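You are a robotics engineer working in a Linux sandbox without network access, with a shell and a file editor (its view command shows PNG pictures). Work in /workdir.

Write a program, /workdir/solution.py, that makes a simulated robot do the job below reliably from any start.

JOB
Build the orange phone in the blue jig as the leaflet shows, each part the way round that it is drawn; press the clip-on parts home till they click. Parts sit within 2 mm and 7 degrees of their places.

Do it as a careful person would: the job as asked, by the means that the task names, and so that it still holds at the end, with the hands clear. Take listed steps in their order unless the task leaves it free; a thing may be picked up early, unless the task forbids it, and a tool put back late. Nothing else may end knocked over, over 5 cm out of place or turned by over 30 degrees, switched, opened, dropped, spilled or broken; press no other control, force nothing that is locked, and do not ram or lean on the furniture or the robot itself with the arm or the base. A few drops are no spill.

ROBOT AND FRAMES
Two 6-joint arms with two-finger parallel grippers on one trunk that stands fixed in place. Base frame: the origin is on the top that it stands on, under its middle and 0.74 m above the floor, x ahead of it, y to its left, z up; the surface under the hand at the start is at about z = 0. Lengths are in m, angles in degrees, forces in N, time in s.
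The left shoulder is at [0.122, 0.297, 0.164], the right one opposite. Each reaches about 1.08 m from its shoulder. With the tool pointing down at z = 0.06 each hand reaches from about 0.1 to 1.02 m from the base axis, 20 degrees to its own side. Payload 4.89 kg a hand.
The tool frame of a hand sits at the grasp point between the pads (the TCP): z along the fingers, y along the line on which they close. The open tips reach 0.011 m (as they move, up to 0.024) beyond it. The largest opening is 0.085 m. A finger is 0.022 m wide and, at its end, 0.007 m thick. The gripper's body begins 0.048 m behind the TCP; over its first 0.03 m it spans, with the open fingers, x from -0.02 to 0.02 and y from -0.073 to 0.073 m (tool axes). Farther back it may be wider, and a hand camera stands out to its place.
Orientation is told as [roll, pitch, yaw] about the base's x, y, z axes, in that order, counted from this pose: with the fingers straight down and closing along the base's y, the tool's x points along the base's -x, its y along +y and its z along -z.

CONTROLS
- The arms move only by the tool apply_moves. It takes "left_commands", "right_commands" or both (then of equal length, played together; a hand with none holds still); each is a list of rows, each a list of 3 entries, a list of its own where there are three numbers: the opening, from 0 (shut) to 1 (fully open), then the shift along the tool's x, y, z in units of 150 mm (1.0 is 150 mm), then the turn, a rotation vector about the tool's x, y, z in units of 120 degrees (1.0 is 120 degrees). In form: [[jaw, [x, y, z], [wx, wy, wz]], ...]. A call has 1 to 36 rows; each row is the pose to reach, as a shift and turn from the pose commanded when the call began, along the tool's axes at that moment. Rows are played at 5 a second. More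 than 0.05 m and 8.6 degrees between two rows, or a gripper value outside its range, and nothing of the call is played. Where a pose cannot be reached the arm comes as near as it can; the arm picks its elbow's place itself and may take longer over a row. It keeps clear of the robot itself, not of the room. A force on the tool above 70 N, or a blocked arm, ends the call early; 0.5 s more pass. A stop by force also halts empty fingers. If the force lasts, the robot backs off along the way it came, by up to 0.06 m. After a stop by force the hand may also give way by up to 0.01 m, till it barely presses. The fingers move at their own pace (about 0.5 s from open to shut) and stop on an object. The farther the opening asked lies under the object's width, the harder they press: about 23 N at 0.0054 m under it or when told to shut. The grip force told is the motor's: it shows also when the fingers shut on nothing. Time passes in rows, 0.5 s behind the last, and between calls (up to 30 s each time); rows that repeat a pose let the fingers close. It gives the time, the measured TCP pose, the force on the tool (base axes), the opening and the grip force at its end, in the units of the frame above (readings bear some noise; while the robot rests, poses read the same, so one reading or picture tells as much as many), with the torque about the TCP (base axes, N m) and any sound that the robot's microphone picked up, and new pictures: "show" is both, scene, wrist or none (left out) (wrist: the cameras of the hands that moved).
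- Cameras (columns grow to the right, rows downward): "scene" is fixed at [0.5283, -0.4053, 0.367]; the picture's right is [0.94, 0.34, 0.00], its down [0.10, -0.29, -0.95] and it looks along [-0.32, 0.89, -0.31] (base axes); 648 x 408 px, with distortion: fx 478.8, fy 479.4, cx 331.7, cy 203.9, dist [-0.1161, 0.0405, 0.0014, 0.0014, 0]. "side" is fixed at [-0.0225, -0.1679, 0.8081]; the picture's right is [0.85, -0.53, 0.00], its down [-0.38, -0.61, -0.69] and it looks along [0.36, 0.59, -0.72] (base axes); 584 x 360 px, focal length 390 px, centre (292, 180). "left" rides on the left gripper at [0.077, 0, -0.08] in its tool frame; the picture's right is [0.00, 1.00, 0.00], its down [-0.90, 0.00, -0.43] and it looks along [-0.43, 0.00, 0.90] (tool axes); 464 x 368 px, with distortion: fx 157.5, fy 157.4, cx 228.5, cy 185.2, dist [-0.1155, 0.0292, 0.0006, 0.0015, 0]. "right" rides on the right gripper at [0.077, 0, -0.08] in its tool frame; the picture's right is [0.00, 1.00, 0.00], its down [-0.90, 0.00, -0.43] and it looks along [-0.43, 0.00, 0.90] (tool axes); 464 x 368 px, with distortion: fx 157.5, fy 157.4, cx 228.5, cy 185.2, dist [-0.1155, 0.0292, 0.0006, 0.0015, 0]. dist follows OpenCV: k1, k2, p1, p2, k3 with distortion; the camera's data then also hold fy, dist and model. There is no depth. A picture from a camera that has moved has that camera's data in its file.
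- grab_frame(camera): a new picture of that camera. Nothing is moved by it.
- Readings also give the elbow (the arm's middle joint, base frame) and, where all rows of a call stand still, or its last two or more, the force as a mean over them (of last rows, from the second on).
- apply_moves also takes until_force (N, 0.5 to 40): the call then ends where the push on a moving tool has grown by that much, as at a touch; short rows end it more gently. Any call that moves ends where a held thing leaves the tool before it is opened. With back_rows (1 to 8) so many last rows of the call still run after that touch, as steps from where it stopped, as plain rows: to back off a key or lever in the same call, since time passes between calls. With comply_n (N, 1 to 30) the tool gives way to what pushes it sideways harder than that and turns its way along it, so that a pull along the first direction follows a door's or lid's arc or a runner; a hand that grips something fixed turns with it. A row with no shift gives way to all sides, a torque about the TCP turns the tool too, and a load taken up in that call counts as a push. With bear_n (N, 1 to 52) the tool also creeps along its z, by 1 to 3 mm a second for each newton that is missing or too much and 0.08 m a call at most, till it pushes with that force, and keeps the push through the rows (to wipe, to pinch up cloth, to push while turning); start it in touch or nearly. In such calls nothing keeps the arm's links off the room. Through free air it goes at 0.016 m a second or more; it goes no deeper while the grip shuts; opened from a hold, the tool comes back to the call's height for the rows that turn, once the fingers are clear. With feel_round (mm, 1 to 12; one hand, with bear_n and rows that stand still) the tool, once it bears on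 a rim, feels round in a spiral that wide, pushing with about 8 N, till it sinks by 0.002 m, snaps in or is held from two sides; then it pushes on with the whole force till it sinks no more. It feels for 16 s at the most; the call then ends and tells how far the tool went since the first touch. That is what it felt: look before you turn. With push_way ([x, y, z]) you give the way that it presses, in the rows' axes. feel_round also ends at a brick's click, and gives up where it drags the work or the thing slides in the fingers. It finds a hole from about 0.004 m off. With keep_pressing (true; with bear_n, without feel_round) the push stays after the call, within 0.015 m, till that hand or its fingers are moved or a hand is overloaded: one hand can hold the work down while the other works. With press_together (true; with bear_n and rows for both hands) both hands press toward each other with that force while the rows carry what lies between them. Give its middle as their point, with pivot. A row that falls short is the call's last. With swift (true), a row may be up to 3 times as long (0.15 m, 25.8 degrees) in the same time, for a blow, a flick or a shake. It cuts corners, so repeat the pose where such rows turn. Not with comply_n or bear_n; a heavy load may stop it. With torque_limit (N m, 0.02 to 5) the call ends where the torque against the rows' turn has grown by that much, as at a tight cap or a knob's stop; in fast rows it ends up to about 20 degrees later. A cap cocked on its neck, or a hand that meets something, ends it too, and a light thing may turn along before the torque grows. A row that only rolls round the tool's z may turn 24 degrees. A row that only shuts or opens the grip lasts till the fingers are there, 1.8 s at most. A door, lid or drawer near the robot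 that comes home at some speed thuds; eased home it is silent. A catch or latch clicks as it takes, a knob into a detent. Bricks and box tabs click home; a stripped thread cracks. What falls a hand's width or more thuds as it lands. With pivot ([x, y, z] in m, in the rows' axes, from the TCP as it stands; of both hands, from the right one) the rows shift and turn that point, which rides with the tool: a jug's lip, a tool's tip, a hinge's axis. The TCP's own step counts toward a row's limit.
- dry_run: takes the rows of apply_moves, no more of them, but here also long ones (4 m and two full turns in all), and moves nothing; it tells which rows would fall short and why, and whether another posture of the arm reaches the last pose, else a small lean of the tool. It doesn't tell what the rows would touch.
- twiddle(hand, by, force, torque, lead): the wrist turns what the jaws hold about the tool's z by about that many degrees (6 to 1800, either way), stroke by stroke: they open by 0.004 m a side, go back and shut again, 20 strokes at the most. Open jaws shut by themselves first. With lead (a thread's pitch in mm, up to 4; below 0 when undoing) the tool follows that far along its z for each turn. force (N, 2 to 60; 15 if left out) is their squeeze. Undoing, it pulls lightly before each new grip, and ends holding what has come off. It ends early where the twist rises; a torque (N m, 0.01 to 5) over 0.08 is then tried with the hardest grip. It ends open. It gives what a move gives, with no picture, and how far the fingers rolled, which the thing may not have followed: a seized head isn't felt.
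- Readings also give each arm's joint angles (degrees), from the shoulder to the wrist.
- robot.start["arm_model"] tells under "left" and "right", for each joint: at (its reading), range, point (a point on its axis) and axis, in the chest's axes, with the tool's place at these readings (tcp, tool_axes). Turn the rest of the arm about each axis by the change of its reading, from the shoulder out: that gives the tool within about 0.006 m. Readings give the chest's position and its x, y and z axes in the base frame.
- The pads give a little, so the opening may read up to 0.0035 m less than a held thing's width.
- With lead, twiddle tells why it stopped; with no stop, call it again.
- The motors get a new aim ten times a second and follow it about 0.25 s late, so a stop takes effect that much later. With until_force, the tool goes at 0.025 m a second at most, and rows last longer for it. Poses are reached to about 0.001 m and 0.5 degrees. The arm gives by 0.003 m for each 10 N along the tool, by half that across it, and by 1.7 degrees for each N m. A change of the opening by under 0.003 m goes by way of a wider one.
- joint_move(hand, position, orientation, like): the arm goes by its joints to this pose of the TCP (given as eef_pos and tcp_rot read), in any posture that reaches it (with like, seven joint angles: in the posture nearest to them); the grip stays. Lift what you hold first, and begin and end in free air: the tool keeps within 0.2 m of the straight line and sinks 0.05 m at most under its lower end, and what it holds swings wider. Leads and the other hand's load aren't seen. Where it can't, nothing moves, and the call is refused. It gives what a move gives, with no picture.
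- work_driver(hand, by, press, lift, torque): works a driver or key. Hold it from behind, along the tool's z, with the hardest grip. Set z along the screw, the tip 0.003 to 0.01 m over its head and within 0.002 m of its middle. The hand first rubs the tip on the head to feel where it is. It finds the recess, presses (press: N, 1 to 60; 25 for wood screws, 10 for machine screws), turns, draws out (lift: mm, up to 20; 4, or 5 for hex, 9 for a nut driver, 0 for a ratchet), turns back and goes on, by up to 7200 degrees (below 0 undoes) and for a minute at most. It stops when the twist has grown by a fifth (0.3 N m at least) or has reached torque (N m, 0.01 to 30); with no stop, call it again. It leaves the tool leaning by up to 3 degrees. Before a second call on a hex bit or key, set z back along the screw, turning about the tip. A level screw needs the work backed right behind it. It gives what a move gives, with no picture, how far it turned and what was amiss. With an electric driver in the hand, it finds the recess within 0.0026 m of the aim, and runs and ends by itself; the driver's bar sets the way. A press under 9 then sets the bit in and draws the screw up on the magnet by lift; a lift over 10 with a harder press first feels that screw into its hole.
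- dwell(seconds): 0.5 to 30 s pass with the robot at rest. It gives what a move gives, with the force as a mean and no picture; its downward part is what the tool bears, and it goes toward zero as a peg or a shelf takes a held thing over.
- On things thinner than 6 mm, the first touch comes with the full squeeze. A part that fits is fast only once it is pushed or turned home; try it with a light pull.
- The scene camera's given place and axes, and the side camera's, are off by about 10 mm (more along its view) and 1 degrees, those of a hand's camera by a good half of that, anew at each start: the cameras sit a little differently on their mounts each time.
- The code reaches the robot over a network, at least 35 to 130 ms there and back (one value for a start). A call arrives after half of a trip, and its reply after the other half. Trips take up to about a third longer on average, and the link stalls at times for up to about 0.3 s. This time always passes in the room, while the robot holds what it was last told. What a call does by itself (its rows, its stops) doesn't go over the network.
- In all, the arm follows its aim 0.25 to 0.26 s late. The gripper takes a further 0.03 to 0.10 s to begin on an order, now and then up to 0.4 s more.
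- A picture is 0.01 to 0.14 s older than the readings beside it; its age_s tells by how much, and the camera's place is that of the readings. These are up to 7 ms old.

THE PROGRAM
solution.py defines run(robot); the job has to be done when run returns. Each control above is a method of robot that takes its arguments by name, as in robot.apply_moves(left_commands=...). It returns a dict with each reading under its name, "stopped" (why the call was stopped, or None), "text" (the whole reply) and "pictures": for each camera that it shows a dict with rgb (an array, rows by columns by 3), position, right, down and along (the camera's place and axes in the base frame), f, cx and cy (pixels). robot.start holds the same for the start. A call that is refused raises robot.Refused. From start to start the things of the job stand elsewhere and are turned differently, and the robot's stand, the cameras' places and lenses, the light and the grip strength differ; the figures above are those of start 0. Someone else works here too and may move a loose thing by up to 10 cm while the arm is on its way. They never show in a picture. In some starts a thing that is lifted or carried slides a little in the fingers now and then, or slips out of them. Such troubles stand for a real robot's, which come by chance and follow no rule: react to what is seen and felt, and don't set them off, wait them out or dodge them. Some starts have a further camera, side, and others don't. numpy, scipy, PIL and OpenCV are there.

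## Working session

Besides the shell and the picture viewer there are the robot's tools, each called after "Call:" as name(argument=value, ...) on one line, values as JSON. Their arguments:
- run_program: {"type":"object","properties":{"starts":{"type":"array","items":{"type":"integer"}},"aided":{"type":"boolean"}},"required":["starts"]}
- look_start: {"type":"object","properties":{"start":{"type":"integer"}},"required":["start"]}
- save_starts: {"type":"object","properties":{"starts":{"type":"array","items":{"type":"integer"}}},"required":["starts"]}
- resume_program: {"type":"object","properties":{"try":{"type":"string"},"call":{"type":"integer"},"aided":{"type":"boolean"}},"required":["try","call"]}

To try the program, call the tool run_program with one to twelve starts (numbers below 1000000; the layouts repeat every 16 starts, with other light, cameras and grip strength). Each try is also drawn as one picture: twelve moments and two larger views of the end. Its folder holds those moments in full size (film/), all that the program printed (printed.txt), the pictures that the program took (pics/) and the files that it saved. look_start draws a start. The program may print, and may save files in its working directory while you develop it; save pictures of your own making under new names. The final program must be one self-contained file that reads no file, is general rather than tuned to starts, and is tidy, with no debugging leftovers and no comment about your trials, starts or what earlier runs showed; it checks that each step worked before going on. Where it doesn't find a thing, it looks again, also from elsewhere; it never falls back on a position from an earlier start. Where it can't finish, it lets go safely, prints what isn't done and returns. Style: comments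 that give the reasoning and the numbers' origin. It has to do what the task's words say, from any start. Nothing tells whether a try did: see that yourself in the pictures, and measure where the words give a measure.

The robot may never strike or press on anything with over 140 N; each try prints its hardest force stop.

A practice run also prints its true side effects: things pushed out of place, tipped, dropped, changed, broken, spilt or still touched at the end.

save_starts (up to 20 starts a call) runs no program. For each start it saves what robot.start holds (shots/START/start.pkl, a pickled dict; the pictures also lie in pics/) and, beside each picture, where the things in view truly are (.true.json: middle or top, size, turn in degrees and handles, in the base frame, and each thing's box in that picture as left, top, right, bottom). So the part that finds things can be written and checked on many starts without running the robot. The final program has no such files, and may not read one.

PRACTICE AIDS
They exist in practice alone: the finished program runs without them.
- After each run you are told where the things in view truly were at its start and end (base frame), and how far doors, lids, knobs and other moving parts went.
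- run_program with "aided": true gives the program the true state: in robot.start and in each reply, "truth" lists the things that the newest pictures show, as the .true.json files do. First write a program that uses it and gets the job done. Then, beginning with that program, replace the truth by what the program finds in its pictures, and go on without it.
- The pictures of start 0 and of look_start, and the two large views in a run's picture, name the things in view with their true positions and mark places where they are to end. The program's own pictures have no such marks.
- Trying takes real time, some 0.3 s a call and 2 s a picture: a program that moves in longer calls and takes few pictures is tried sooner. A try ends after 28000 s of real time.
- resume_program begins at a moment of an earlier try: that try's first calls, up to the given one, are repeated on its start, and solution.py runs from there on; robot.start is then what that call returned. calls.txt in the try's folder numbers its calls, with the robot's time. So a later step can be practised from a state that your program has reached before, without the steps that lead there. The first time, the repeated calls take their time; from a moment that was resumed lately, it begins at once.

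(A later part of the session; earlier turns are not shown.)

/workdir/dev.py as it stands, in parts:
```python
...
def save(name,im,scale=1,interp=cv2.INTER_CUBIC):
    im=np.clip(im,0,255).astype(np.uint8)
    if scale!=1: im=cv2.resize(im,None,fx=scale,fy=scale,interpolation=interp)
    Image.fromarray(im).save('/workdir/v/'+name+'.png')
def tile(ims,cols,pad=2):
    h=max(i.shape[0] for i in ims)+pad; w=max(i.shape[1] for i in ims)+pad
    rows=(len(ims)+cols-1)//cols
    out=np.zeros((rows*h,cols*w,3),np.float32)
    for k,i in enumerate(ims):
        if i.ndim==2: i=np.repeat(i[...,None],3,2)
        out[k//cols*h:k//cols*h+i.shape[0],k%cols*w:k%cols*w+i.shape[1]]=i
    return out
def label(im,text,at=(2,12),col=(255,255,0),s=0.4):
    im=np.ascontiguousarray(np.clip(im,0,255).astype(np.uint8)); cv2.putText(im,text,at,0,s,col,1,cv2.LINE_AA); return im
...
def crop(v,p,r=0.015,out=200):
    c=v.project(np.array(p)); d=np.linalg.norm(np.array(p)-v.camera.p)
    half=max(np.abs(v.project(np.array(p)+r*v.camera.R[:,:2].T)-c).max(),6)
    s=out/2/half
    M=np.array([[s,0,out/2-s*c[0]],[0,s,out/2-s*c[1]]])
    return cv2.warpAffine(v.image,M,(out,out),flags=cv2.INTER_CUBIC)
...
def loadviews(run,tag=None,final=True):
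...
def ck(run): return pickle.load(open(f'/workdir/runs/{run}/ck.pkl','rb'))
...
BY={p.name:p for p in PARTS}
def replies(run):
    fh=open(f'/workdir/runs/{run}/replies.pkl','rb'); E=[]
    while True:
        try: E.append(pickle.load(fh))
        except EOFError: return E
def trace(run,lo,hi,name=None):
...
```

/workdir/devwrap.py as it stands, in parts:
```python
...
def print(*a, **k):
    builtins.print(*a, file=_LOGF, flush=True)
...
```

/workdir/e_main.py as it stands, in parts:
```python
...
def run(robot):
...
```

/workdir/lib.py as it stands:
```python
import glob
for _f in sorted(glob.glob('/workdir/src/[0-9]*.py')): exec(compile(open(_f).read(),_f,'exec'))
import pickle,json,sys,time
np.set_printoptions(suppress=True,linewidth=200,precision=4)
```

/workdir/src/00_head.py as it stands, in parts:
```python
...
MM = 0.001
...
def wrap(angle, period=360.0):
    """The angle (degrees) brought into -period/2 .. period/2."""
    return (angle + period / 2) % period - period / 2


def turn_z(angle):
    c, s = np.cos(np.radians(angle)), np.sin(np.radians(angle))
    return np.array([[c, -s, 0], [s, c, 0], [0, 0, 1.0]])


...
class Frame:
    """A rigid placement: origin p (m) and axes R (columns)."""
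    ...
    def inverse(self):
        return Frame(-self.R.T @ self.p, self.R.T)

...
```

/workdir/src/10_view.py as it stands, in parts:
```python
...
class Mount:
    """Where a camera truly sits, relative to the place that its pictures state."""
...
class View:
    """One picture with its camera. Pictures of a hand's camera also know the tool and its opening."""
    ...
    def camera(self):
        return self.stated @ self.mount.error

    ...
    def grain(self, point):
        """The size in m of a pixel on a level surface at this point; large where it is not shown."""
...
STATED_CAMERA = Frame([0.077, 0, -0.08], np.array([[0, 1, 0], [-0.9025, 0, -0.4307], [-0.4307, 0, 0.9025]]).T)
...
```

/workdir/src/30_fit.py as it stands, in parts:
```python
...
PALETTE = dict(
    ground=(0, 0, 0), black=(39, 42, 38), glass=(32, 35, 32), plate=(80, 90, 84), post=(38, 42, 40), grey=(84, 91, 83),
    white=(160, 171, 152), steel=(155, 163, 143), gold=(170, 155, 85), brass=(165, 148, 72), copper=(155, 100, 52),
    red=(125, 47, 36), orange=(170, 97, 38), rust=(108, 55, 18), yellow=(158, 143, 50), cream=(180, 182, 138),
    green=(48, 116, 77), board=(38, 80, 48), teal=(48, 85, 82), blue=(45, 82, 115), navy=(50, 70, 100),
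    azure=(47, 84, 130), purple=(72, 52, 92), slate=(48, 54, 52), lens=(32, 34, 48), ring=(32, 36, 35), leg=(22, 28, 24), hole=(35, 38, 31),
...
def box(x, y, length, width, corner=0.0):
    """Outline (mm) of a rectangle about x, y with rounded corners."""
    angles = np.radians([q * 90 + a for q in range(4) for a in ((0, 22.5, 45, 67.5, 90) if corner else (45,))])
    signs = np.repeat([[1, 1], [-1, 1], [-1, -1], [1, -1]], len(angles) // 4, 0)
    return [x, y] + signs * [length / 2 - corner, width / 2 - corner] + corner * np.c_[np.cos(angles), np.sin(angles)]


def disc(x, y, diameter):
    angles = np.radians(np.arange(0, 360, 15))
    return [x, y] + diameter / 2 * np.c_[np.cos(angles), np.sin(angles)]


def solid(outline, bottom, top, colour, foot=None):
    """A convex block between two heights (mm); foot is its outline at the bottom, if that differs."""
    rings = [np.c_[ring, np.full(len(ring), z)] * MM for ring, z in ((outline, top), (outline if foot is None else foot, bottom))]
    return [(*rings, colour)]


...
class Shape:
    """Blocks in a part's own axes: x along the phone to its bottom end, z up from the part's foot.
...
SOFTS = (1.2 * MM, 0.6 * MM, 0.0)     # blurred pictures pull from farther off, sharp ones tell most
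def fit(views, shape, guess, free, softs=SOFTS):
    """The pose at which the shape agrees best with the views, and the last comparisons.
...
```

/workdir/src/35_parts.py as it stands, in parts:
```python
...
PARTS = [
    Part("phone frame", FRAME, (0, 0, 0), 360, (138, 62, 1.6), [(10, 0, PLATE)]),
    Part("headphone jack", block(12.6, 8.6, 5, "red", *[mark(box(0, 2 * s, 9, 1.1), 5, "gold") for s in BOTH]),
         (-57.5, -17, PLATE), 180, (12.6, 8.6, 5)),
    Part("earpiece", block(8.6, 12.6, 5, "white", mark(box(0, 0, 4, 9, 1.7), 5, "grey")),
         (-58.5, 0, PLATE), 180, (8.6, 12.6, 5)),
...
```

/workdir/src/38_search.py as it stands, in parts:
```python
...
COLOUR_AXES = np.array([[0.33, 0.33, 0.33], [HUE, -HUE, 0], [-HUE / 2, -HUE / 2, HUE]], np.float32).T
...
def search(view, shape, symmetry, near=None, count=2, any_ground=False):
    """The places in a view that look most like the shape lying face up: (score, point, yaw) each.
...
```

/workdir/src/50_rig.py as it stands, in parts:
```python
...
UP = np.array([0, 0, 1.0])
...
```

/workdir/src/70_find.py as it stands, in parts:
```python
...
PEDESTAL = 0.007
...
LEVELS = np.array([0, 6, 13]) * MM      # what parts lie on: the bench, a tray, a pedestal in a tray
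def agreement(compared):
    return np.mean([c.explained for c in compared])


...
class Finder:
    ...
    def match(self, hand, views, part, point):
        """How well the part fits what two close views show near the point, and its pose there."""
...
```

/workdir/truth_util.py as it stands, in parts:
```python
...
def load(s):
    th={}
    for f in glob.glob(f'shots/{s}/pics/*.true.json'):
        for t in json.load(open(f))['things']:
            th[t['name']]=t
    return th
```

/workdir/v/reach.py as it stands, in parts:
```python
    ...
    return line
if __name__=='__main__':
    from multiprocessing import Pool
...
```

```bash
cd /workdir; grep -n "" runs/027_start19/log.txt | sed -n '/== port board/,/== battery/p' | cut -c1-200 | head -90
```

```text
111:== port board: call 407 t 649 cpu 69
112:  seen None None
113:  seen None None
114:  looking from elsewhere: no clear way for the left arm to [0.272 0.441 0.087]
115:  the wide camera is not to be found
116:== wide camera: call 508 t 851 cpu 114
117:  seen [ 220.6 -305.7   12.5] 19.3 tilt 0.0 agreed 0.83
118:  hover [-0.032  0.368  0.   ] expl 0.83
119:  floor -0.01 reached -7.9 [0.  1.1 0.4]
120:  grip c90 l0 d 3.6 short 1.2 left: w 0.2 f 17.1 [ 0.01  0.03 -0.01]
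121:  in hand [0.576 0.    0.   ] [-0. -0. -0.] expl 0.84 w 0.2 f 17.3
122:      T in hand [-0.5 -0.6  4. ] yaw -0 tilt 0
123:  in hand [-0.428  0.     0.   ] [-0. -0.  0.] expl 0.36 w 0.2 f 16.6
124:      T in hand [-0.9 -0.5  3.4] yaw -0 tilt 0
125:  down [-0.437 -0.248  1.344] [0.   0.14 1.19] []
126:  placed [ 0.037 -0.683] 0.7 expl 0.30; phone [ 0.109 -0.044] -0.06 expl 0.57 []
127:      T placed [ 0.  -0.5  0.8] yaw 0 tilt 0
128:   >> 543 heard: snap
129:  press 4N:0.45['snap'] 9N:0.25['snap']
130:== main camera: call 546 t 926 cpu 119
131:  seen None None
132:  seen None None
133:  seen [ 278.7 -284.7    9.7] 17.7 tilt 0.0 agreed 0.69
134:  hover [-0.656 -0.5    0.   ] expl 0.10
135:  square shield: it does not show where it was seen
136:  seen [ 278.5 -284.7    9.7] 17.6 tilt 0.0 agreed 0.69
137:  hover [-1.406 -0.193  0.   ] expl -0.01
138:  floor 2.57 reached -5.3 [0.4 0.5 0.8]
139:  grip c270 l0 d 3.3 short 1.2 left: w 0.3 f 16.0 [-0.04  0.11  0.  ]
140:  in hand [0.701 0.    0.   ] [ 0. -0.  0.] expl -0.14 w 0.3 f 16.4
141:      T in hand [-0.7  0.2  5.3] yaw 0 tilt 1
142:  in hand [0.867 0.    0.   ] [ 0. -0. -0.] expl 0.38 w 0.3 f 16.4
143:      T in hand [-0.5 -0.7  5.8] yaw 0 tilt 1
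144:  square shield: the left hand met something -0 mm too early
145:  seen [336.2 -44.9  23. ] 0.1 tilt 0.0 agreed 0.86
146:  hover [-0.044  0.27   0.   ] expl 0.76
147:  floor 0.64 reached -0.2 [-0.1  0.   3.1]
148:  grip c270 l0 d 3.3 short 1.2 left: w 0.3 f 19.3 [ 0.07 -0.76  3.57]
149:  in hand [ 2.873 -0.    -0.   ] [ 0. -0. -0.] expl 0.17 w 0.3 f 19.1
150:      T in hand [-0.6 -0.6  2.8] yaw 0 tilt 2
151:  in hand [ 0.263  0.    -0.   ] [-0. -0.  0.] expl 0.55 w 0.3 f 18.6
152:      T in hand [-0.7 -0.8  2. ] yaw 1 tilt 2
153:  down [0.299 0.304 1.678] [-0.25  0.18  1.59] []
154:  placed [-0.074  0.354] -0.5 expl 0.95; phone [-0.221 -0.243] -0.07 expl 0.70 []
155:      T placed [ 0.5  0.5 -0.2] yaw -1 tilt 0
156:   >> 624 heard: snap
157:  press 5N:0.04['snap'] 9N:-0.16['snap']
158:== square shield: call 627 t 1041 cpu 134
159:  seen [ 232.5 -428.4    5.9] 127.8 tilt 0.0 agreed 0.81
160:  hover [ 0.077 -0.264  0.   ] expl 0.23
161:  floor -0.49 reached -1.3 [-1.1 -0.5  3. ]
162:  grip c180 l0 d 3.2 short 1.2 left: w 0.2 f 17.2 [0.   0.17 0.17]
163:  in hand [0.    1.792 0.   ] [-0.  0.  0.] expl 0.65 w 0.2 f 17.3
164:      T in hand [-1.3  1.5  3.2] yaw -1 tilt 1
165:  in hand [-0.    -1.259  0.   ] [ 0. -0.  0.] expl 0.10 w 0.2 f 17.3
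166:      T in hand [-0.7  1.3  2.5] yaw -0 tilt 0
167:  down [ 0.643 -0.278  0.954] [-0.24  0.29  0.9 ] []
168:  placed [-0.09   0.525] -0.8 expl 0.78; phone [-0.028  0.63 ] -0.07 expl 0.67 []
169:      T placed [ 0.   0.5 -0.2] yaw 179 tilt 0
170:   >> 687 heard: snap
171:  press 5N:-0.15['snap'] 9N:-0.35['snap']
172:== card reader: call 690 t 1115 cpu 138
173:  seen [ 422.4 -280.1    5.1] 169.4 tilt 0.0 agreed 0.57
174:  copper shield: no clear way for the left arm to [ 0.421 -0.286  0.08 ]
175:  seen [ 422.5 -280.2    4.9] 169.0 tilt 0.0 agreed 0.59
176:  hover [0.268 0.09  0.   ] expl 0.70
177:  floor 7.33 reached 6.5 [-0.3  1.1  1.1]
178:  copper shield: the fingers met something beside it
179:  seen [ 422.6 -280.4    4. ] 169.3 tilt 0.0 agreed 0.55
180:  hover [-0.289 -0.962  0.   ] expl 0.54
181:  floor 4.38 reached 3.6 [0.5 1.  0.1]
182:  copper shield: the fingers met something beside it
183:  seen [ 422.7 -280.     4.7] 169.5 tilt 0.0 agreed 0.56
184:  hover [-0.596  0.013  0.   ] expl 0.68
185:  floor 7.42 reached 6.6 [-1.2 -0.6  0.9]
186:  copper shield: the fingers met something beside it
187:== copper shield: call 726 t 1174 cpu 152
188:  seen [348.1 325.9  12. ] -96.9 tilt 0.0 agreed 0.84
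189:  hover [-0.523  0.072  0.   ] expl 0.74
190:  floor 0.00 reached -10.1 [0.1 0.6 1.1]
191:  grip c270 l0 d 3.6 short 0.0 left: w 0.4 f 16.1 [ 0.13 -0.14  0.47]
192:  in hand [-0.998 -0.07  -0.702] [-0.3  0.7 -0.1] expl 0.56 w 0.4 f 16.0
193:      T in hand [-1.2 -0.8  3.3] yaw 0 tilt 0
194:  in hand [-1.416  0.096 -2.125] [-1.2  5.9  0.5] expl 0.51 w 0.4 f 16.8
195:      T in hand [-0.8 -0.4  4. ] yaw -0 tilt 1
196:  down [-0.068  0.286  0.019] [-0.27 -0.05  1.4 ] []
197:  placed [0.037 0.139] -0.1 expl 0.65; phone [-0.227 -0.026] -0.02 expl 0.64 []
198:      T placed [ 0.   1.  -1.3] yaw 0 tilt 0
199:  press 4N:-0.03
200:== battery: call 784 t 1255 cpu 158
```

View /workdir/runs/027_start19/film.png

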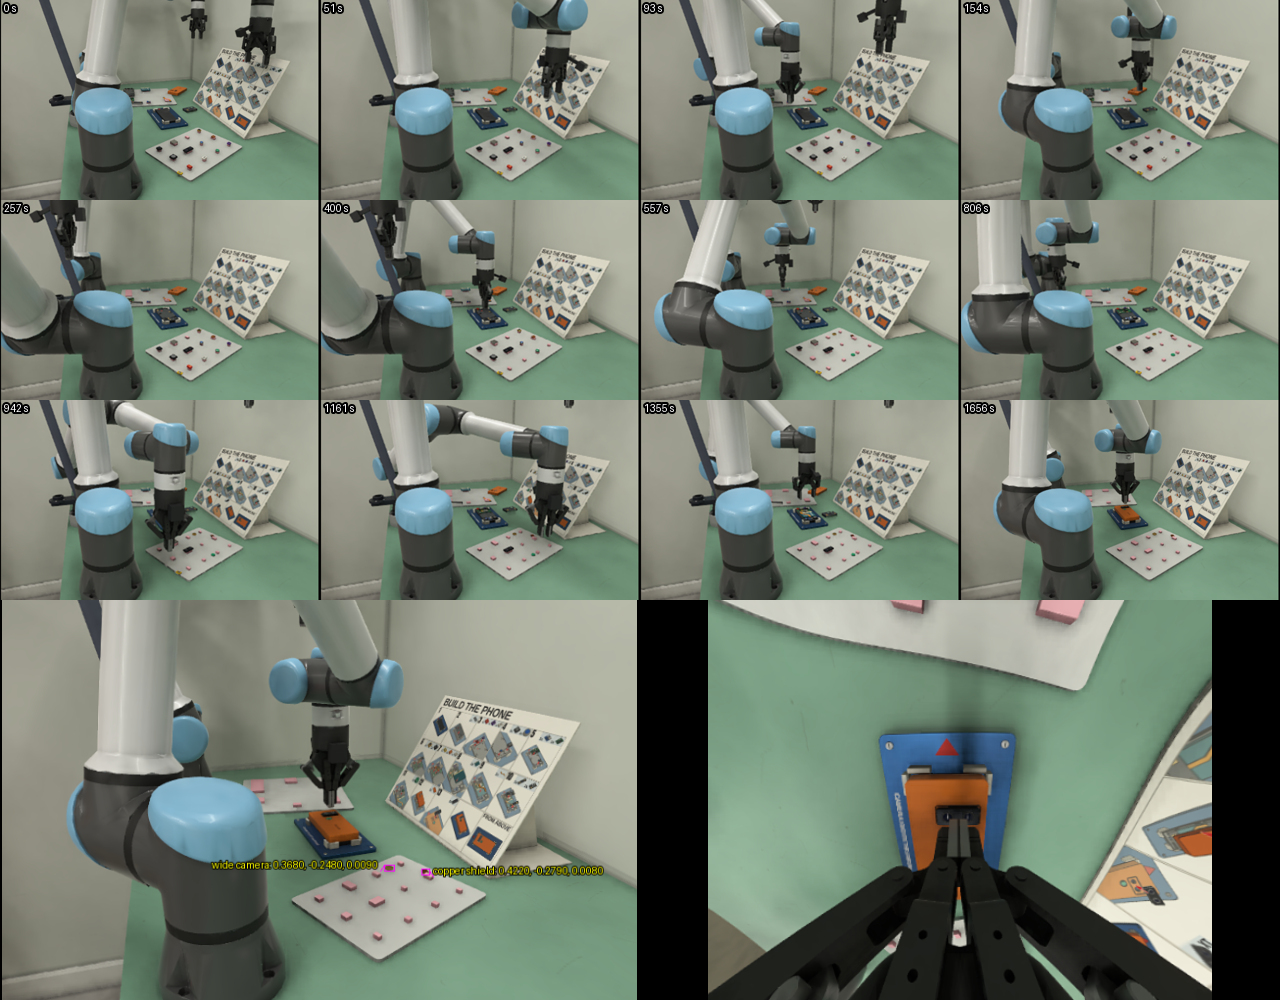

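```bash
cd /workdir; cat > /tmp/a.py <<'E'
import sys; sys.path.insert(0,'/workdir')
from dev import *
trace('027_start16',596,605,'card reader')
R=replies('027_start19')
last={}
for n,tag,kw,r in R:
    tr=r.get('truth') or []; tr=tr.get('things',tr) if isinstance(tr,dict) else tr
    for t in tr:
        if any(t['name'].endswith(k) for k in ('wide camera','copper shield','narrow parts board','square shield')):
            c=np.array(t['centre'])
            if t['name'] not in last or np.linalg.norm(c-last[t['name']])>0.0025:
                if not (tag=='square shield' and 'square' in t['name']): print(n,tag,round(r['time_s']),t['name'],c,t['yaw'],t.get('tilt'))
                last[t['name']]=c
E
python3 /tmp/a.py
```

```text
596 r 13 {} t983.9 [319.6 455.9  79.8] w14.1 f11.7 [-0.8  0.6 -0.5] rel [ 8.4  0.2 24.4] yaw 89 tilt 0 
597 r 1 {} t984.8 [321.2 457.1  65.4] w14.1 f12.0 [-1.  -0.3  0.3] rel [ 7.8 -0.1 24.2] yaw 89 tilt 0 
598 r 1 {'show': 'wrist'} t985.5 [321.1 457.1  65.7] w14.1 f12.4 [-0.5  1.   0. ] rel [ 7.9 -0.1 24.5] yaw 89 tilt 0 
599 r 2 {'until_force': 5} t986.6 [319.7 456.8  53.6] w14.1 f11.8 [-0.3 -0.3 -0.1] rel [ 7.5  0.3 24.6] yaw 89 tilt 0 
600 r 1 {} t987.4 [319.8 456.6  53.5] w14.1 f12.0 [ 0.2  0.3 -0.1] rel [ 7.5  0.5 24.5] yaw 89 tilt 0 
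601 r 12 {'bear_n': 2} t990.4 [319.6 456.2  50.1] w14.1 f12.1 [-0.6 -0.2  0.9] rel [ 8.5 -0.2 24.7] yaw 89 tilt 0 
602 r 1 {} t991.7 [319.6 455.8  50.1] w15.9 f0.1 [-0.7 -0.6  1. ] rel [ 8.4  0.3 24.7] yaw 89 tilt 0 
603 r 3 {} t992.8 [319.8 456.5  66.7] w16.4 f0.0 [ 0.7 -0.1 -0.8] rel [ 8.5  0.5 24.3] yaw 90 tilt 2 
604 l 6 {} t994.7 [457.3 175.5 451. ] w0.0 f17.6 [-0.7 -0.2  0.1] rel [ 239.1 -204.1  408.8] yaw -165 tilt 2 
605 r 1 {} t995.5 [319.8 456.3  79.9] w16.4 f0.1 [ 0.7  0.4 -0.2] rel [ 8.5  0.7 24.5] yaw 90 tilt 2 
1 survey 2 wide camera [ 0.391 -0.239  0.016] -67.0 0
1 survey 2 square shield [ 0.276 -0.285  0.015] -71.0 0
1 survey 2 copper shield [ 0.414 -0.296  0.015] -72.0 0
256 vibration motor 436 wide camera [ 0.37  -0.247  0.012] -76.0 119
256 vibration motor 436 square shield [ 0.278 -0.283  0.015] -73.0 0
256 vibration motor 436 copper shield [ 0.421 -0.28   0.008] 169.0 180
257 vibration motor 437 wide camera [ 0.367 -0.249  0.009] -74.0 180
```

```bash
cd /workdir; grep -n "" runs/027_start19/log.txt | sed -n '/== selfie/,/== loudspeaker/p' | cut -c1-200 | head -30; cat > /tmp/a.py <<'E'
import sys; sys.path.insert(0,'/workdir')
from dev import *
trace('027_start19',246,257,'motor')
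print()
trace('027_start30',270,285,'motor')
E
python3 /tmp/a.py; grep -n "" runs/027_start19/log.txt | sed -n '/== link strip/,$p' | cut -c1-200 | grep -n -B8 -A4 pop | head -50
```

```text
59:== selfie camera: call 238 t 413 cpu 52
60:  seen [ 357.3 -320.7    9.1] 0.0 tilt 0.0 agreed 0.67
61:  hover [-0.168 -0.945  0.   ] expl 0.34
62:  floor -2.70 reached -3.5 [ 0.  -1.  -0.8]
63:  grip c0 l0 d 3.4 short 0.9 left: w 0.4 f 17.0 [-0.18 -0.04  0.3 ]
64:  in hand [ 0.    -3.022 -0.   ] [-0. -0.  0.] expl 0.70 w 0.4 f 14.7
65:      T in hand [-0.7 -0.7  6.6] yaw -0 tilt 0
66:  in hand [ 0.    -2.929 -0.   ] [-0.  0.  0.] expl 0.46 w 0.4 f 14.9
67:      T in hand [-1.1 -0.2  6.3] yaw -0 tilt 0
68:  down [-0.461 -0.33   1.078] [0.02 0.01 1.38] []
69:  placed [-0.001  0.047] 0.0 expl 0.69; phone [0.009 0.022] -0.01 expl 0.65 []
70:      T placed [-0.   0.5 -1.8] yaw 22 tilt 0
71:  press 4N:-0.30
72:== vibration motor: call 277 t 463 cpu 56
73:  seen [ 241.7 -363.7   12.5] 23.9 tilt 0.0 agreed 0.92
74:  hover [0.391 0.029 0.   ] expl 0.82
75:  floor 0.02 reached -8.6 [-1.3  0.3  2.6]
76:  grip c0 l0 d 3.6 short 0.6 left: w 0.5 f 15.7 [-0.02 -0.2   0.19]
77:  in hand [ 0.    -0.285  0.   ] [ 0.  0. -0.] expl 0.82 w 0.5 f 16.7
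78:      T in hand [-1.4  0.5  3.6] yaw 1 tilt 0
79:  in hand [-0.    -0.517  0.   ] [-0.  0.  0.] expl 0.31 w 0.5 f 16.1
80:      T in hand [-1.1 -0.3  3. ] yaw 1 tilt 0
81:  down [0.283 0.215 1.116] [-0.48  0.16  1.01] []
82:  placed [0.025 0.18 ] -2.8 expl 0.37; phone [ 0.205 -0.267] -0.02 expl 0.65 []
83:      T placed [ 0.   0.5 -1.3] yaw 0 tilt 0
84:  press 5N:0.06
85:== loudspeaker: call 326 t 541 cpu 62
246 l 2 {} t427.1 [ 355.2 -319.3   52.9] w16.7 f0.1 [-0.7 -0.5 -0.6] rel [ 2.1  0.8 37.9] yaw -67 tilt 0 
247 l 1 {'show': 'wrist'} t427.9 [ 355.3 -319.3   53. ] w16.7 f0.1 [ 1.1 -0.1  0.8] rel [ 1.9  0.7 38. ] yaw -67 tilt 0 
248 l 4 {'until_force': 8} t429.4 [ 356.4 -320.2   31.3] w16.7 f0.0 [ 0.  -1.  -0.8] rel [ 0.6 -0.2 16.3] yaw -67 tilt 0 
249 l 1 {} t430.2 [ 355.8 -318.6   34. ] w16.7 f0.0 [-0.2  0.1 -0.6] rel [ 1.2  1.3 19. ] yaw -67 tilt 0 
250 l 1 {} t431.0 [ 355.4 -319.8   34. ] w16.7 f0.0 [ 0.6 -0.1 -0.4] rel [ 1.6  0.2 19. ] yaw -67 tilt 0 
251 l 1 {} t431.7 [ 355.4 -319.8   34.1] w16.7 f0.1 [-0.1  0.   0.1] rel [ 1.6  0.2 19.1] yaw -67 tilt 0 
252 l 1 {} t432.5 [ 355.4 -319.8   34.1] w16.7 f0.1 [ 0.  -0.5 -0.2] rel [ 1.6  0.2 19.1] yaw -67 tilt 0 
253 l 1 {} t433.2 [ 355.5 -318.7   34.1] w16.7 f0.0 [0.4 0.8 0.1] rel [ 1.5  1.2 19.1] yaw -67 tilt 0 
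254 l 1 {} t434.0 [ 356.3 -319.8   34.8] w16.7 f0.0 [ 0.4 -0.8  0. ] rel [ 0.7  0.2 19.8] yaw -67 tilt 0 
255 l 1 {} t434.9 [ 356.2 -319.5   34.6] w11.0 f17.0 [-0.1  0.4  0.2] rel [ 0.8  0.5 19.6] yaw -67 tilt 0 
256 l 3 {} t436.1 [ 355.7 -319.7   61.2] w11.0 f14.9 [ 1.  -0.1  0.1] rel [ 0.3  0.3 19.2] yaw -67 tilt 0 
257 l 1 {'show': 'wrist'} t436.9 [ 355.8 -319.7   61.1] w11.0 f14.7 [-0.4  0.4 -0.2] rel [ 0.2  0.3 19.1] yaw -67 tilt 0 

270 r 2 {} t450.0 [282.   94.9  52.4] w16.6 f0.1 [-0.1 -0.1 -0.9] rel [ 0.9  1.  37.4] yaw -66 tilt 0 
271 r 1 {'show': 'wrist'} t450.8 [282.1  94.9  52.6] w16.6 f0.1 [-0.1 -0.2 -0.5] rel [ 0.8  1.1 37.6] yaw -66 tilt 0 
272 r 4 {'until_force': 8} t452.4 [282.4  94.7  30.3] w16.6 f0.1 [ 0.3 -0.9 -0.4] rel [ 0.6  0.8 15.3] yaw -66 tilt 0 
273 r 1 {} t453.2 [283.1  95.2  33.6] w16.6 f0.1 [ 0.4  0.1 -0.1] rel [-0.1  1.3 18.6] yaw -66 tilt 0 
274 r 1 {} t454.0 [282.2  94.7  33.7] w16.6 f0.0 [-1.1 -0.2  0.8] rel [ 0.8  0.8 18.7] yaw -66 tilt 0 
275 r 1 {} t454.8 [282.2  94.8  33.7] w16.6 f0.0 [-0.2 -0.5 -0.1] rel [ 0.8  0.9 18.7] yaw -66 tilt 0 
276 r 1 {} t455.6 [282.1  94.6  32.3] w16.6 f0.1 [ 0.4 -0.6  0.2] rel [ 0.9  0.7 17.3] yaw -66 tilt 0 
277 r 1 {} t456.4 [282.4  94.8  33.6] w16.6 f0.0 [0.4 1.1 0.7] rel [ 0.6  0.9 18.6] yaw -66 tilt 0 
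278 r 1 {} t457.2 [282.4  94.8  33.4] w16.6 f0.1 [-0.1  0.4  0. ] rel [ 0.6  0.9 18.4] yaw -66 tilt 0 
279 r 1 {} t458.2 [282.8  94.1  32.7] w10.8 f14.0 [ 0.2 -0.7 -0.3] rel [ 0.2  0.2 17.7] yaw -66 tilt 0 
280 r 3 {} t459.4 [281.1  93.9  58.7] w10.8 f13.5 [-0.2 -0.1 -3.8] rel [ 0.9  0.  16.7] yaw -66 tilt 0 
281 r 1 {'show': 'wrist'} t460.2 [281.   94.   58.5] w10.8 f13.7 [ 0.  -0.3 -2.6] rel [ 1.   0.1 17.5] yaw -66 tilt 0 
282 r 2 {} t461.2 [281.3  94.1  81.2] w10.8 f13.5 [ 0.4 -0.8 -4.2] rel [ 0.7  0.1 17.2] yaw -66 tilt 0 
283 r 10 {} t463.8 [309.  282.5  79.6] w10.8 f11.1 [ 0.6  0.6 -0.2] rel [-0.   0.4 17.6] yaw -66 tilt 1 
284 r 2 {} t464.8 [310.4 279.4  61.5] w10.8 f11.8 [-0.8 -0.4 -0.3] rel [-0.3 -0.5 17.5] yaw -66 tilt 0 
285 r 1 {'show': 'wrist'} t465.6 [310.4 279.4  61.7] w10.8 f11.2 [ 0.9 -0.3  0.8] rel [-0.3 -0.5 17.7] yaw -66 tilt 0 
17-231:  seen [250.1 128.1   5.4] 69.6 tilt 0.0 agreed 0.86
18-232:  hover [-0.001  0.309  0.   ] expl 0.86
19-233:  floor -0.19 reached -4.4 [-0.1  0.9  2.7]
20-234:  grip c270 l0 d 6.0 short 0.0 right: w -0.2 f 16.6 [ 0.18  0.04 -0.12]
21-235:  in hand [1.019 0.035 1.195] [-0.3 -2.3 -0.2] expl 0.86 w -0.2 f 15.7
22-236:  in hand [0.483 0.058 0.895] [ 0.   0.4 -0.5] expl 0.55 w -0.2 f 16.3
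23-237:   >> 933 heard: snap
24-238:  down [-0.394 -0.188  0.041] [-0.67 -0.08  1.81] ['snap']
25:239:   >> 935 heard: pop
26:240:  placed [-0.27   0.043] 0.1 expl 0.67; phone [ 0.122 -0.15 ] 0.03 expl 0.67 ['snap', 'pop']
27-241:   >> 942 heard: snap
28:242:  press 4N:0.29['snap', 'pop', 'snap'] 9N:0.09['snap', 'pop', 'snap']
29-243:== small bracket: call 945 t 1491 cpu 178
30-244:  seen [ 362.  -382.7    6. ] 0.0 tilt 0.0 agreed 0.89
31-245:  hover [-0.084 -0.333  0.   ] expl 0.82
32-246:  floor -0.58 reached -1.4 [0.1 0.5 0.1]
```

```bash
cd /workdir; python3 - <<'E'
import re,glob,collections
import numpy as np
# seen z per part relative to bench for first sightings
D=collections.defaultdict(list)
names=['phone frame','headphone jack','earpiece','selfie camera','vibration motor','loudspeaker','main board','port board','wide camera','main camera','square shield','card reader','copper shield','battery','link strip','large bracket','small bracket','fingerprint reader','back cover','camera cover']
for f in sorted(glob.glob('runs/02[67]_*/log.txt')):
    L=open(f).read().split('\n'); cur=[]; b={}
    for l in L:
        m=re.match(r'  (left|right) touch (\S+)',l)
        if m: b[m[1]]=float(m[2])
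        if l.startswith('== '):
            name=l[3:].split(':')[0]
            seen=None;side=None;hov=None;fl=None
            for c in cur:
                m=re.match(r'  seen \[(.*)\] (\S+) tilt (\S+) agreed (\S+)',c)
                if m and side is None: seen=(float(m[1].split()[2]),float(m[4]))
                m=re.match(r'  hover \[(.*)\] expl (\S+)',c)
                if m and side is None: hov=(np.hypot(*[float(x) for x in m[1].split()[:2]]),float(m[2]))
                m=re.match(r'  floor (\S+)',c)
                if m and side is None: fl=float(m[1])
                m=re.match(r'  grip .* (left|right):',c)
                if m and side is None: side=m[1]
            if seen and side: D[name].append((seen[0]-b[side],seen[1],hov[0],hov[1],fl))
            cur=[]
        else: cur.append(l)
for n in names:
    print(f'{n:19s} z',' '.join(f'{d[0]:5.1f}' for d in D[n]))
    print(f'{"":19s} f',' '.join(f'{d[4]:5.1f}' for d in D[n]))
E
```

```text
phone frame         z  12.8  12.2  12.6  12.9  12.5  12.6  12.5  12.5  12.6
                    f  -0.3   2.0   0.6  -0.1   0.1   0.4   0.3   0.6   0.2
headphone jack      z  12.6  12.0  12.5  20.0  12.7  12.3  12.3  11.9  12.3
                    f  -0.2   0.8   0.5   2.0  -0.2   0.4   0.6   0.4   0.2
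earpiece            z  12.6  12.0  12.4  12.4  12.3  12.4  12.2  12.2  12.4
                    f   0.0   0.7   0.4   0.8   0.2   0.3   0.5   0.3   0.2
selfie camera       z  12.8  13.9  12.0  12.5  12.3  12.8  13.0  12.3  12.6
                    f  -0.5  -1.3   0.6   0.7  -0.2  -0.0  -0.1   0.5  -0.2
vibration motor     z  12.8  12.4  12.6  12.6   9.4  13.4  13.0   7.7  13.3
                    f  -0.2   0.1   0.1   0.2  -2.7  -0.8  -0.5  -2.1  -0.6
loudspeaker         z   8.7  12.6  12.6  12.8  12.8  12.8  13.1  -0.3  12.7
                    f  -2.9   0.1   0.1   0.2   0.0   0.0  -0.6   0.3  -0.1
main board          z  12.9  12.8  12.3  12.9  12.9  12.2  12.5  12.4  12.8
                    f  -0.4  -0.1   0.5  -0.1  -0.3   0.1   0.0   0.8  -0.1
port board          z  12.5  12.9  12.6  12.6  13.0  12.0  12.7  12.5  12.3
                    f   0.2  -0.4   0.2   0.5  -0.1   0.8   0.0   0.2   0.1
wide camera         z  13.1  12.9  12.7  12.0  12.3  12.9  12.8
                    f  -0.6  -0.4  -0.0   1.0   0.6  -0.0  -0.2
main camera         z  12.7  12.8  12.3  12.5  12.8  12.5  12.8  13.5
                    f  -0.3  -0.3   0.8   0.4  -0.0   0.3   0.1  -0.7
square shield       z   9.7  10.5  10.8  11.5  10.0  11.4  11.4
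                    f   2.9   1.8   2.5   1.7   2.6   1.5   1.6
card reader         z  -0.5  -0.6  -0.0  -0.3   6.2   6.5  -0.1
                    f   0.1   0.4  -0.1   0.2  -0.5  -0.3  -0.1
copper shield       z  12.1  11.6  12.0  13.0  12.3  11.9
                    f  -0.2  -0.6  -0.1  -0.2   0.3   0.4
battery             z  12.9  12.1  12.4  12.5  12.3  12.5  12.5
                    f  -0.3   0.3   0.7   0.6   0.0   0.1   0.1
link strip          z  10.9  11.2  10.7  11.2  11.3  11.6  11.0
                    f   1.3   0.2   3.2   1.1   1.3   0.6   2.8
large bracket       z   0.2  -0.2  -0.1   0.4   3.7   3.5
                    f  -0.7  -0.2   0.4  -0.7   4.5   4.3
small bracket       z  -0.9   0.1  -0.3   5.6  -0.0  -0.2
                    f   0.2  -0.5   0.2  -0.2  -0.2  -0.7
fingerprint reader  z   9.0  12.8  10.2   6.2   9.8  11.1
                    f  -2.2  -0.2   2.7  -0.6   3.0   1.5
back cover          z   5.1   4.2   6.7   3.7   6.0   4.0
                    f   9.4   9.0  -0.8   9.2  -0.2   9.0
camera cover        z  12.5  12.1  12.4  13.0  12.5
                    f  -0.1   0.6   0.3  -0.4   0.1
```

```bash
cd /workdir
cat > v/pairs.py <<'E'
import sys; sys.path.insert(0,'/workdir')
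from dev import *
def truths(r):
    tr=r.get('truth') or []; return tr.get('things',tr) if isinstance(tr,dict) else tr
def pairs(run):
    V=loadviews(run); R={round(r['time_s'],2):r for n,tag,kw,r in replies(run)}
    try: st=ck(run)['jig']
    except FileNotFoundError: return
    i=0
    while i<len(V)-1:
        a,b=V[i],V[i+1]
        if a.by[2:3]==['inspect'] and b.by[2:3]==['inspect'] and a.tag==b.tag and a.side==b.side:
            hover=V[i+2] if i+2<len(V) and V[i+2].by[1]=='pick' else None
            t=[t for t in truths(R[round(a.time,2)]) if t['name'].endswith(a.tag.replace('camera cover','bezel'))]
            if t and a.grain(np.array(t[0]['centre']))<1.2e-3 and b.grain(np.array(t[0]['centre']))<1.3e-3:
                for v in (a,b,hover):
                    if v: v.image=v.image.astype(np.float16); v._free=None
                yield dict(run=run,name=a.tag,views=[a,b],hover=hover,true=t[0],bench=st['hands'][a.side]['bench'],jig=st['jig'],time=a.time)
            i+=2
        else: i+=1
if __name__=='__main__':
    D=[p for run in sorted(glob.glob('/workdir/runs/02[67]_*')) for p in pairs(run.split('/')[-1])]
    print(len(D))
    def pack(v): return v and dict(image=v.image,focal=v.focal,centre=v.centre,distortion=v.distortion,stated=(v.stated.p,v.stated.R),mount=(v.mount.error.p,v.mount.error.R),side=v.side,opening=v.opening)
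    for d in D: d['views']=[pack(v) for v in d['views']]; d['hover']=pack(d['hover'])
    pickle.dump(D,open('/workdir/v/pairs.pkl','wb'))
    print(D[3]['true'])
E
python3 v/pairs.py
cat >> dev.py <<'E'
def unpack(d):
    if not d: return None
    v=View.__new__(View); v.image=d['image'].astype(np.float32); v.focal=d['focal']; v.centre=d['centre']; v.distortion=d['distortion']; v.stated=Frame(*d['stated'])
    v.mount=Mount(); v.mount.error=Frame(*d['mount']); v.mount.known=True; v.side=d['side']; v.opening=d['opening']; v.tool=v.stated@STATED_CAMERA.inverse(); v._free=None
    return v
def loadpairs(path='/workdir/v/pairs.pkl'):
    D=pickle.load(open(path,'rb'))
    for d in D: d['views']=[unpack(v) for v in d['views']]; d['hover']=unpack(d['hover']); d['part']=BY[d['name']]; d['c']=np.array(d['true']['centre'])
    return D
E
cat > /tmp/a.py <<'E'
import sys; sys.path.insert(0,'/workdir')
from dev import *
D=loadpairs()
ims=[]
for name in ['vibration motor','loudspeaker','square shield','copper shield','fingerprint reader','selfie camera','wide camera']:
    S=[d for d in D if d['name']==name and d['c'][2]>0.013 and d['c'][2]<0.018][:7]
    row=[label(crop(d['views'][1],d['c'],0.022,150),d['run'][9:]) for d in S]
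    ims+=row+[np.zeros((150,150,3))]*(7-len(row))
save('a',tile(ims,7))
E
python3 /tmp/a.py
```

```text
186
{'name': 'selfie camera', 'centre': [0.433, -0.197, 0.016], 'size': [0.01, 0.01, 0.005], 'yaw': -73.0, 'tilt': 0, 'foot_top_z': [0.013, 0.018]}
```

View /workdir/v/a.png

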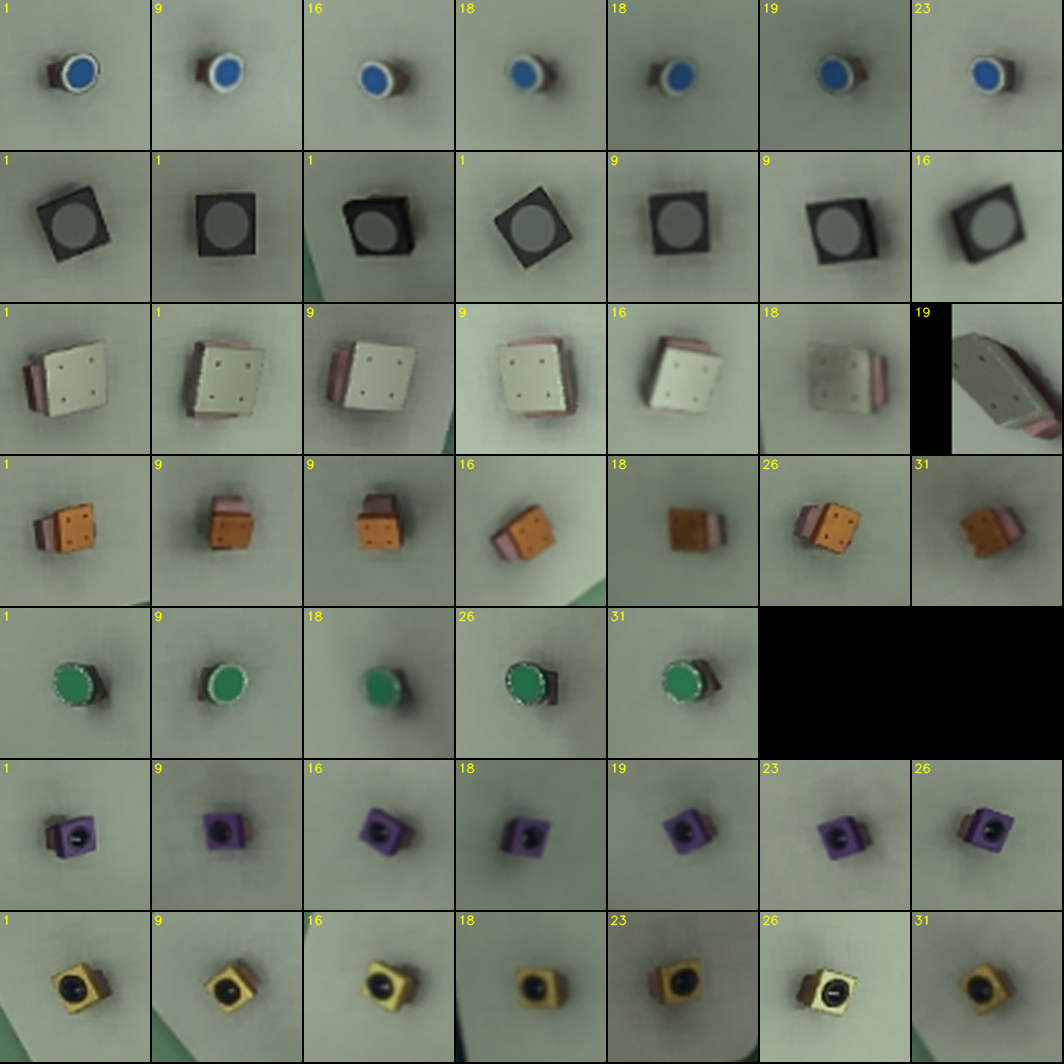

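```bash
cd /workdir; cat > v/levels.py <<'E'
import sys; sys.path.insert(0,'/workdir')
from dev import *
D=loadpairs()
PALETTE['pink']=(120,90,85)
def stood(part):
    s=part.shape; size=np.ptp(s.points[:,:2],axis=0)/MM
    foot=box(0,0,*np.maximum(size*0.7,size-8)) if part.symmetry else disc(0,0,size[0]*0.75)
    return Shape(s.level/MM,s.solids,solid(foot,-7+s.sag/MM,s.sag/MM-0.01,'pink'))
ST={p:stood(p) for p in PARTS}
def likeness(c,shape):
    if not hasattr(c,'shares'): return 0
    sh=c.shares[c.valid]; im=c.image[c.valid]@COLOUR_AXES; best=-9
    for paint in shape.paints:
        A=np.zeros((len(sh),3,4)); A[:,:,3]=sh@paint@COLOUR_AXES
        for k in range(3): A[:,k,k]=sh[:,0]
        x=np.linalg.lstsq(A.reshape(-1,4),im.ravel(),rcond=None)[0]
        x[3]=np.clip(x[3],0.5,1.6)
        best=max(best,1-np.sum((A@x-im)**2)/np.sum((im-im.mean(0))**2))
    return best
rows=[]
for d in D:
    part=d['part']; t=d['true']
    if t['tilt']>1 or part.shape.reach>0.035: continue
    foot=t['foot_top_z'][0]
    if foot>0.0145: continue
    k=int(np.argmin(abs(LEVELS-foot)))
    a,b=d['views']; eye=a.camera.p
    f=search(a,part.shape,part.symmetry,d['c'],1)
    if not f: continue
    _,pt,yaw=f[0]
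    if part.symmetry==360 and abs(wrap(yaw-t['yaw']))>90: yaw+=180
    res=np.zeros((4,3)); ps=[]
    for j,lv in enumerate(LEVELS):
        z=d['bench']+lv-0.2*MM-(part.shape.sag if j==2 else 0)
        top=eye+(pt-eye)*(eye[2]-z-part.shape.level)/(eye[2]-pt[2])
        g=Frame(top-part.shape.level*UP,turn_z(yaw)); free='xyZ' if part.symmetry else 'xy'
        p0,c0=fit([a,b],part.shape,g,free,SOFTS[1:]); res[0,j]=agreement(c0); res[2,j]=np.mean([likeness(c,part.shape) for c in c0])
        sh=ST[part] if j==2 else part.shape
        p1,c1=fit([a,b],sh,g,free,SOFTS[1:]) if j==2 else (p0,c0); res[1,j]=agreement(c1); res[3,j]=np.mean([likeness(c,sh) for c in c1])
        ps.append((p0,p1))
    m=res[:,k]-np.delete(res,k,1).max(1)
    rows.append((part.name,d['run'],k,m,res[:,k],[(p.p-d['c'])[:2]*1e3 for p in ps[k]]))
for p in PARTS:
    R=[r for r in rows if r[0]==p.name]
    if R: print(f'{p.name:19s} n{len(R):2d} lv{sorted({r[2] for r in R})} min margin',np.min([r[3] for r in R],0).round(2),'mean',np.mean([r[3] for r in R],0).round(2),'min score',np.min([r[4] for r in R],0).round(2),'xy change',np.max([np.linalg.norm(r[5][0]-r[5][1]) for r in R]).round(2))
print([(r[0],r[1],r[3].round(2)) for r in rows if r[3][3]<0.08])
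E
time python3 v/levels.py
```

```text
headphone jack      n10 lv[2] min margin [ 0.07  0.07 -0.01 -0.01] mean [0.3  0.35 0.25 0.27] min score [0.7  0.8  0.84 0.84] xy change 0.11
earpiece            n 9 lv[2] min margin [0.13 0.17 0.14 0.26] mean [0.29 0.31 0.25 0.31] min score [0.77 0.81 0.45 0.5 ] xy change 0.03
selfie camera       n 9 lv[2] min margin [0.17 0.24 0.24 0.27] mean [0.26 0.31 0.3  0.33] min score [0.62 0.66 0.74 0.75] xy change 0.06
vibration motor     n11 lv[2] min margin [0.03 0.13 0.35 0.37] mean [0.17 0.25 0.4  0.42] min score [0.6  0.7  0.83 0.86] xy change 0.04
loudspeaker         n13 lv[0, 2] min margin [0.39 0.39 0.19 0.2 ] mean [0.51 0.51 0.39 0.4 ] min score [0.85 0.86 0.74 0.76] xy change 0.04
main board          n11 lv[2] min margin [0.44 0.44 0.22 0.22] mean [0.49 0.49 0.42 0.42] min score [0.76 0.76 0.53 0.53] xy change 0.0
port board          n 9 lv[2] min margin [0.27 0.29 0.28 0.28] mean [0.34 0.34 0.34 0.34] min score [0.74 0.76 0.56 0.57] xy change 0.04
wide camera         n 7 lv[2] min margin [0.23 0.26 0.3  0.37] mean [0.3  0.33 0.46 0.5 ] min score [0.75 0.8  0.6  0.65] xy change 0.02
main camera         n 7 lv[2] min margin [0.26 0.29 0.11 0.13] mean [0.38 0.4  0.18 0.2 ] min score [0.83 0.83 0.81 0.85] xy change 0.05
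square shield       n14 lv[2] min margin [ 0.08  0.08 -0.01 -0.07] mean [0.19 0.2  0.09 0.1 ] min score [-0.2  -0.23  0.08 -0.09] xy change 0.26
card reader         n 7 lv[0, 1] min margin [0.38 0.38 0.42 0.42] mean [0.51 0.51 0.47 0.47] min score [0.63 0.63 0.81 0.81] xy change 0.0
copper shield       n 8 lv[2] min margin [0.09 0.08 0.18 0.18] mean [0.16 0.13 0.26 0.25] min score [0.46 0.45 0.6  0.58] xy change 0.21
fingerprint reader  n 5 lv[2] min margin [-0.01  0.03  0.27  0.3 ] mean [0.1  0.16 0.3  0.33] min score [0.41 0.48 0.69 0.72] xy change 0.2
[('square shield', '026_start1', array([0.08, 0.13, 0.04, 0.07])), ('headphone jack', '027_start18', array([ 0.07,  0.07, -0.01, -0.01])), ('square shield', '027_start18', array([ 0.13,  0.13, -0.01, -0.01])), ('square shield', '027_start19', array([ 0.15,  0.12,  0.1 , -0.07])), ('square shield', '027_start26', array([0.09, 0.08, 0.07, 0.07]))]
real	0m14.190s
user	0m13.583s
sys	0m0.759s
```

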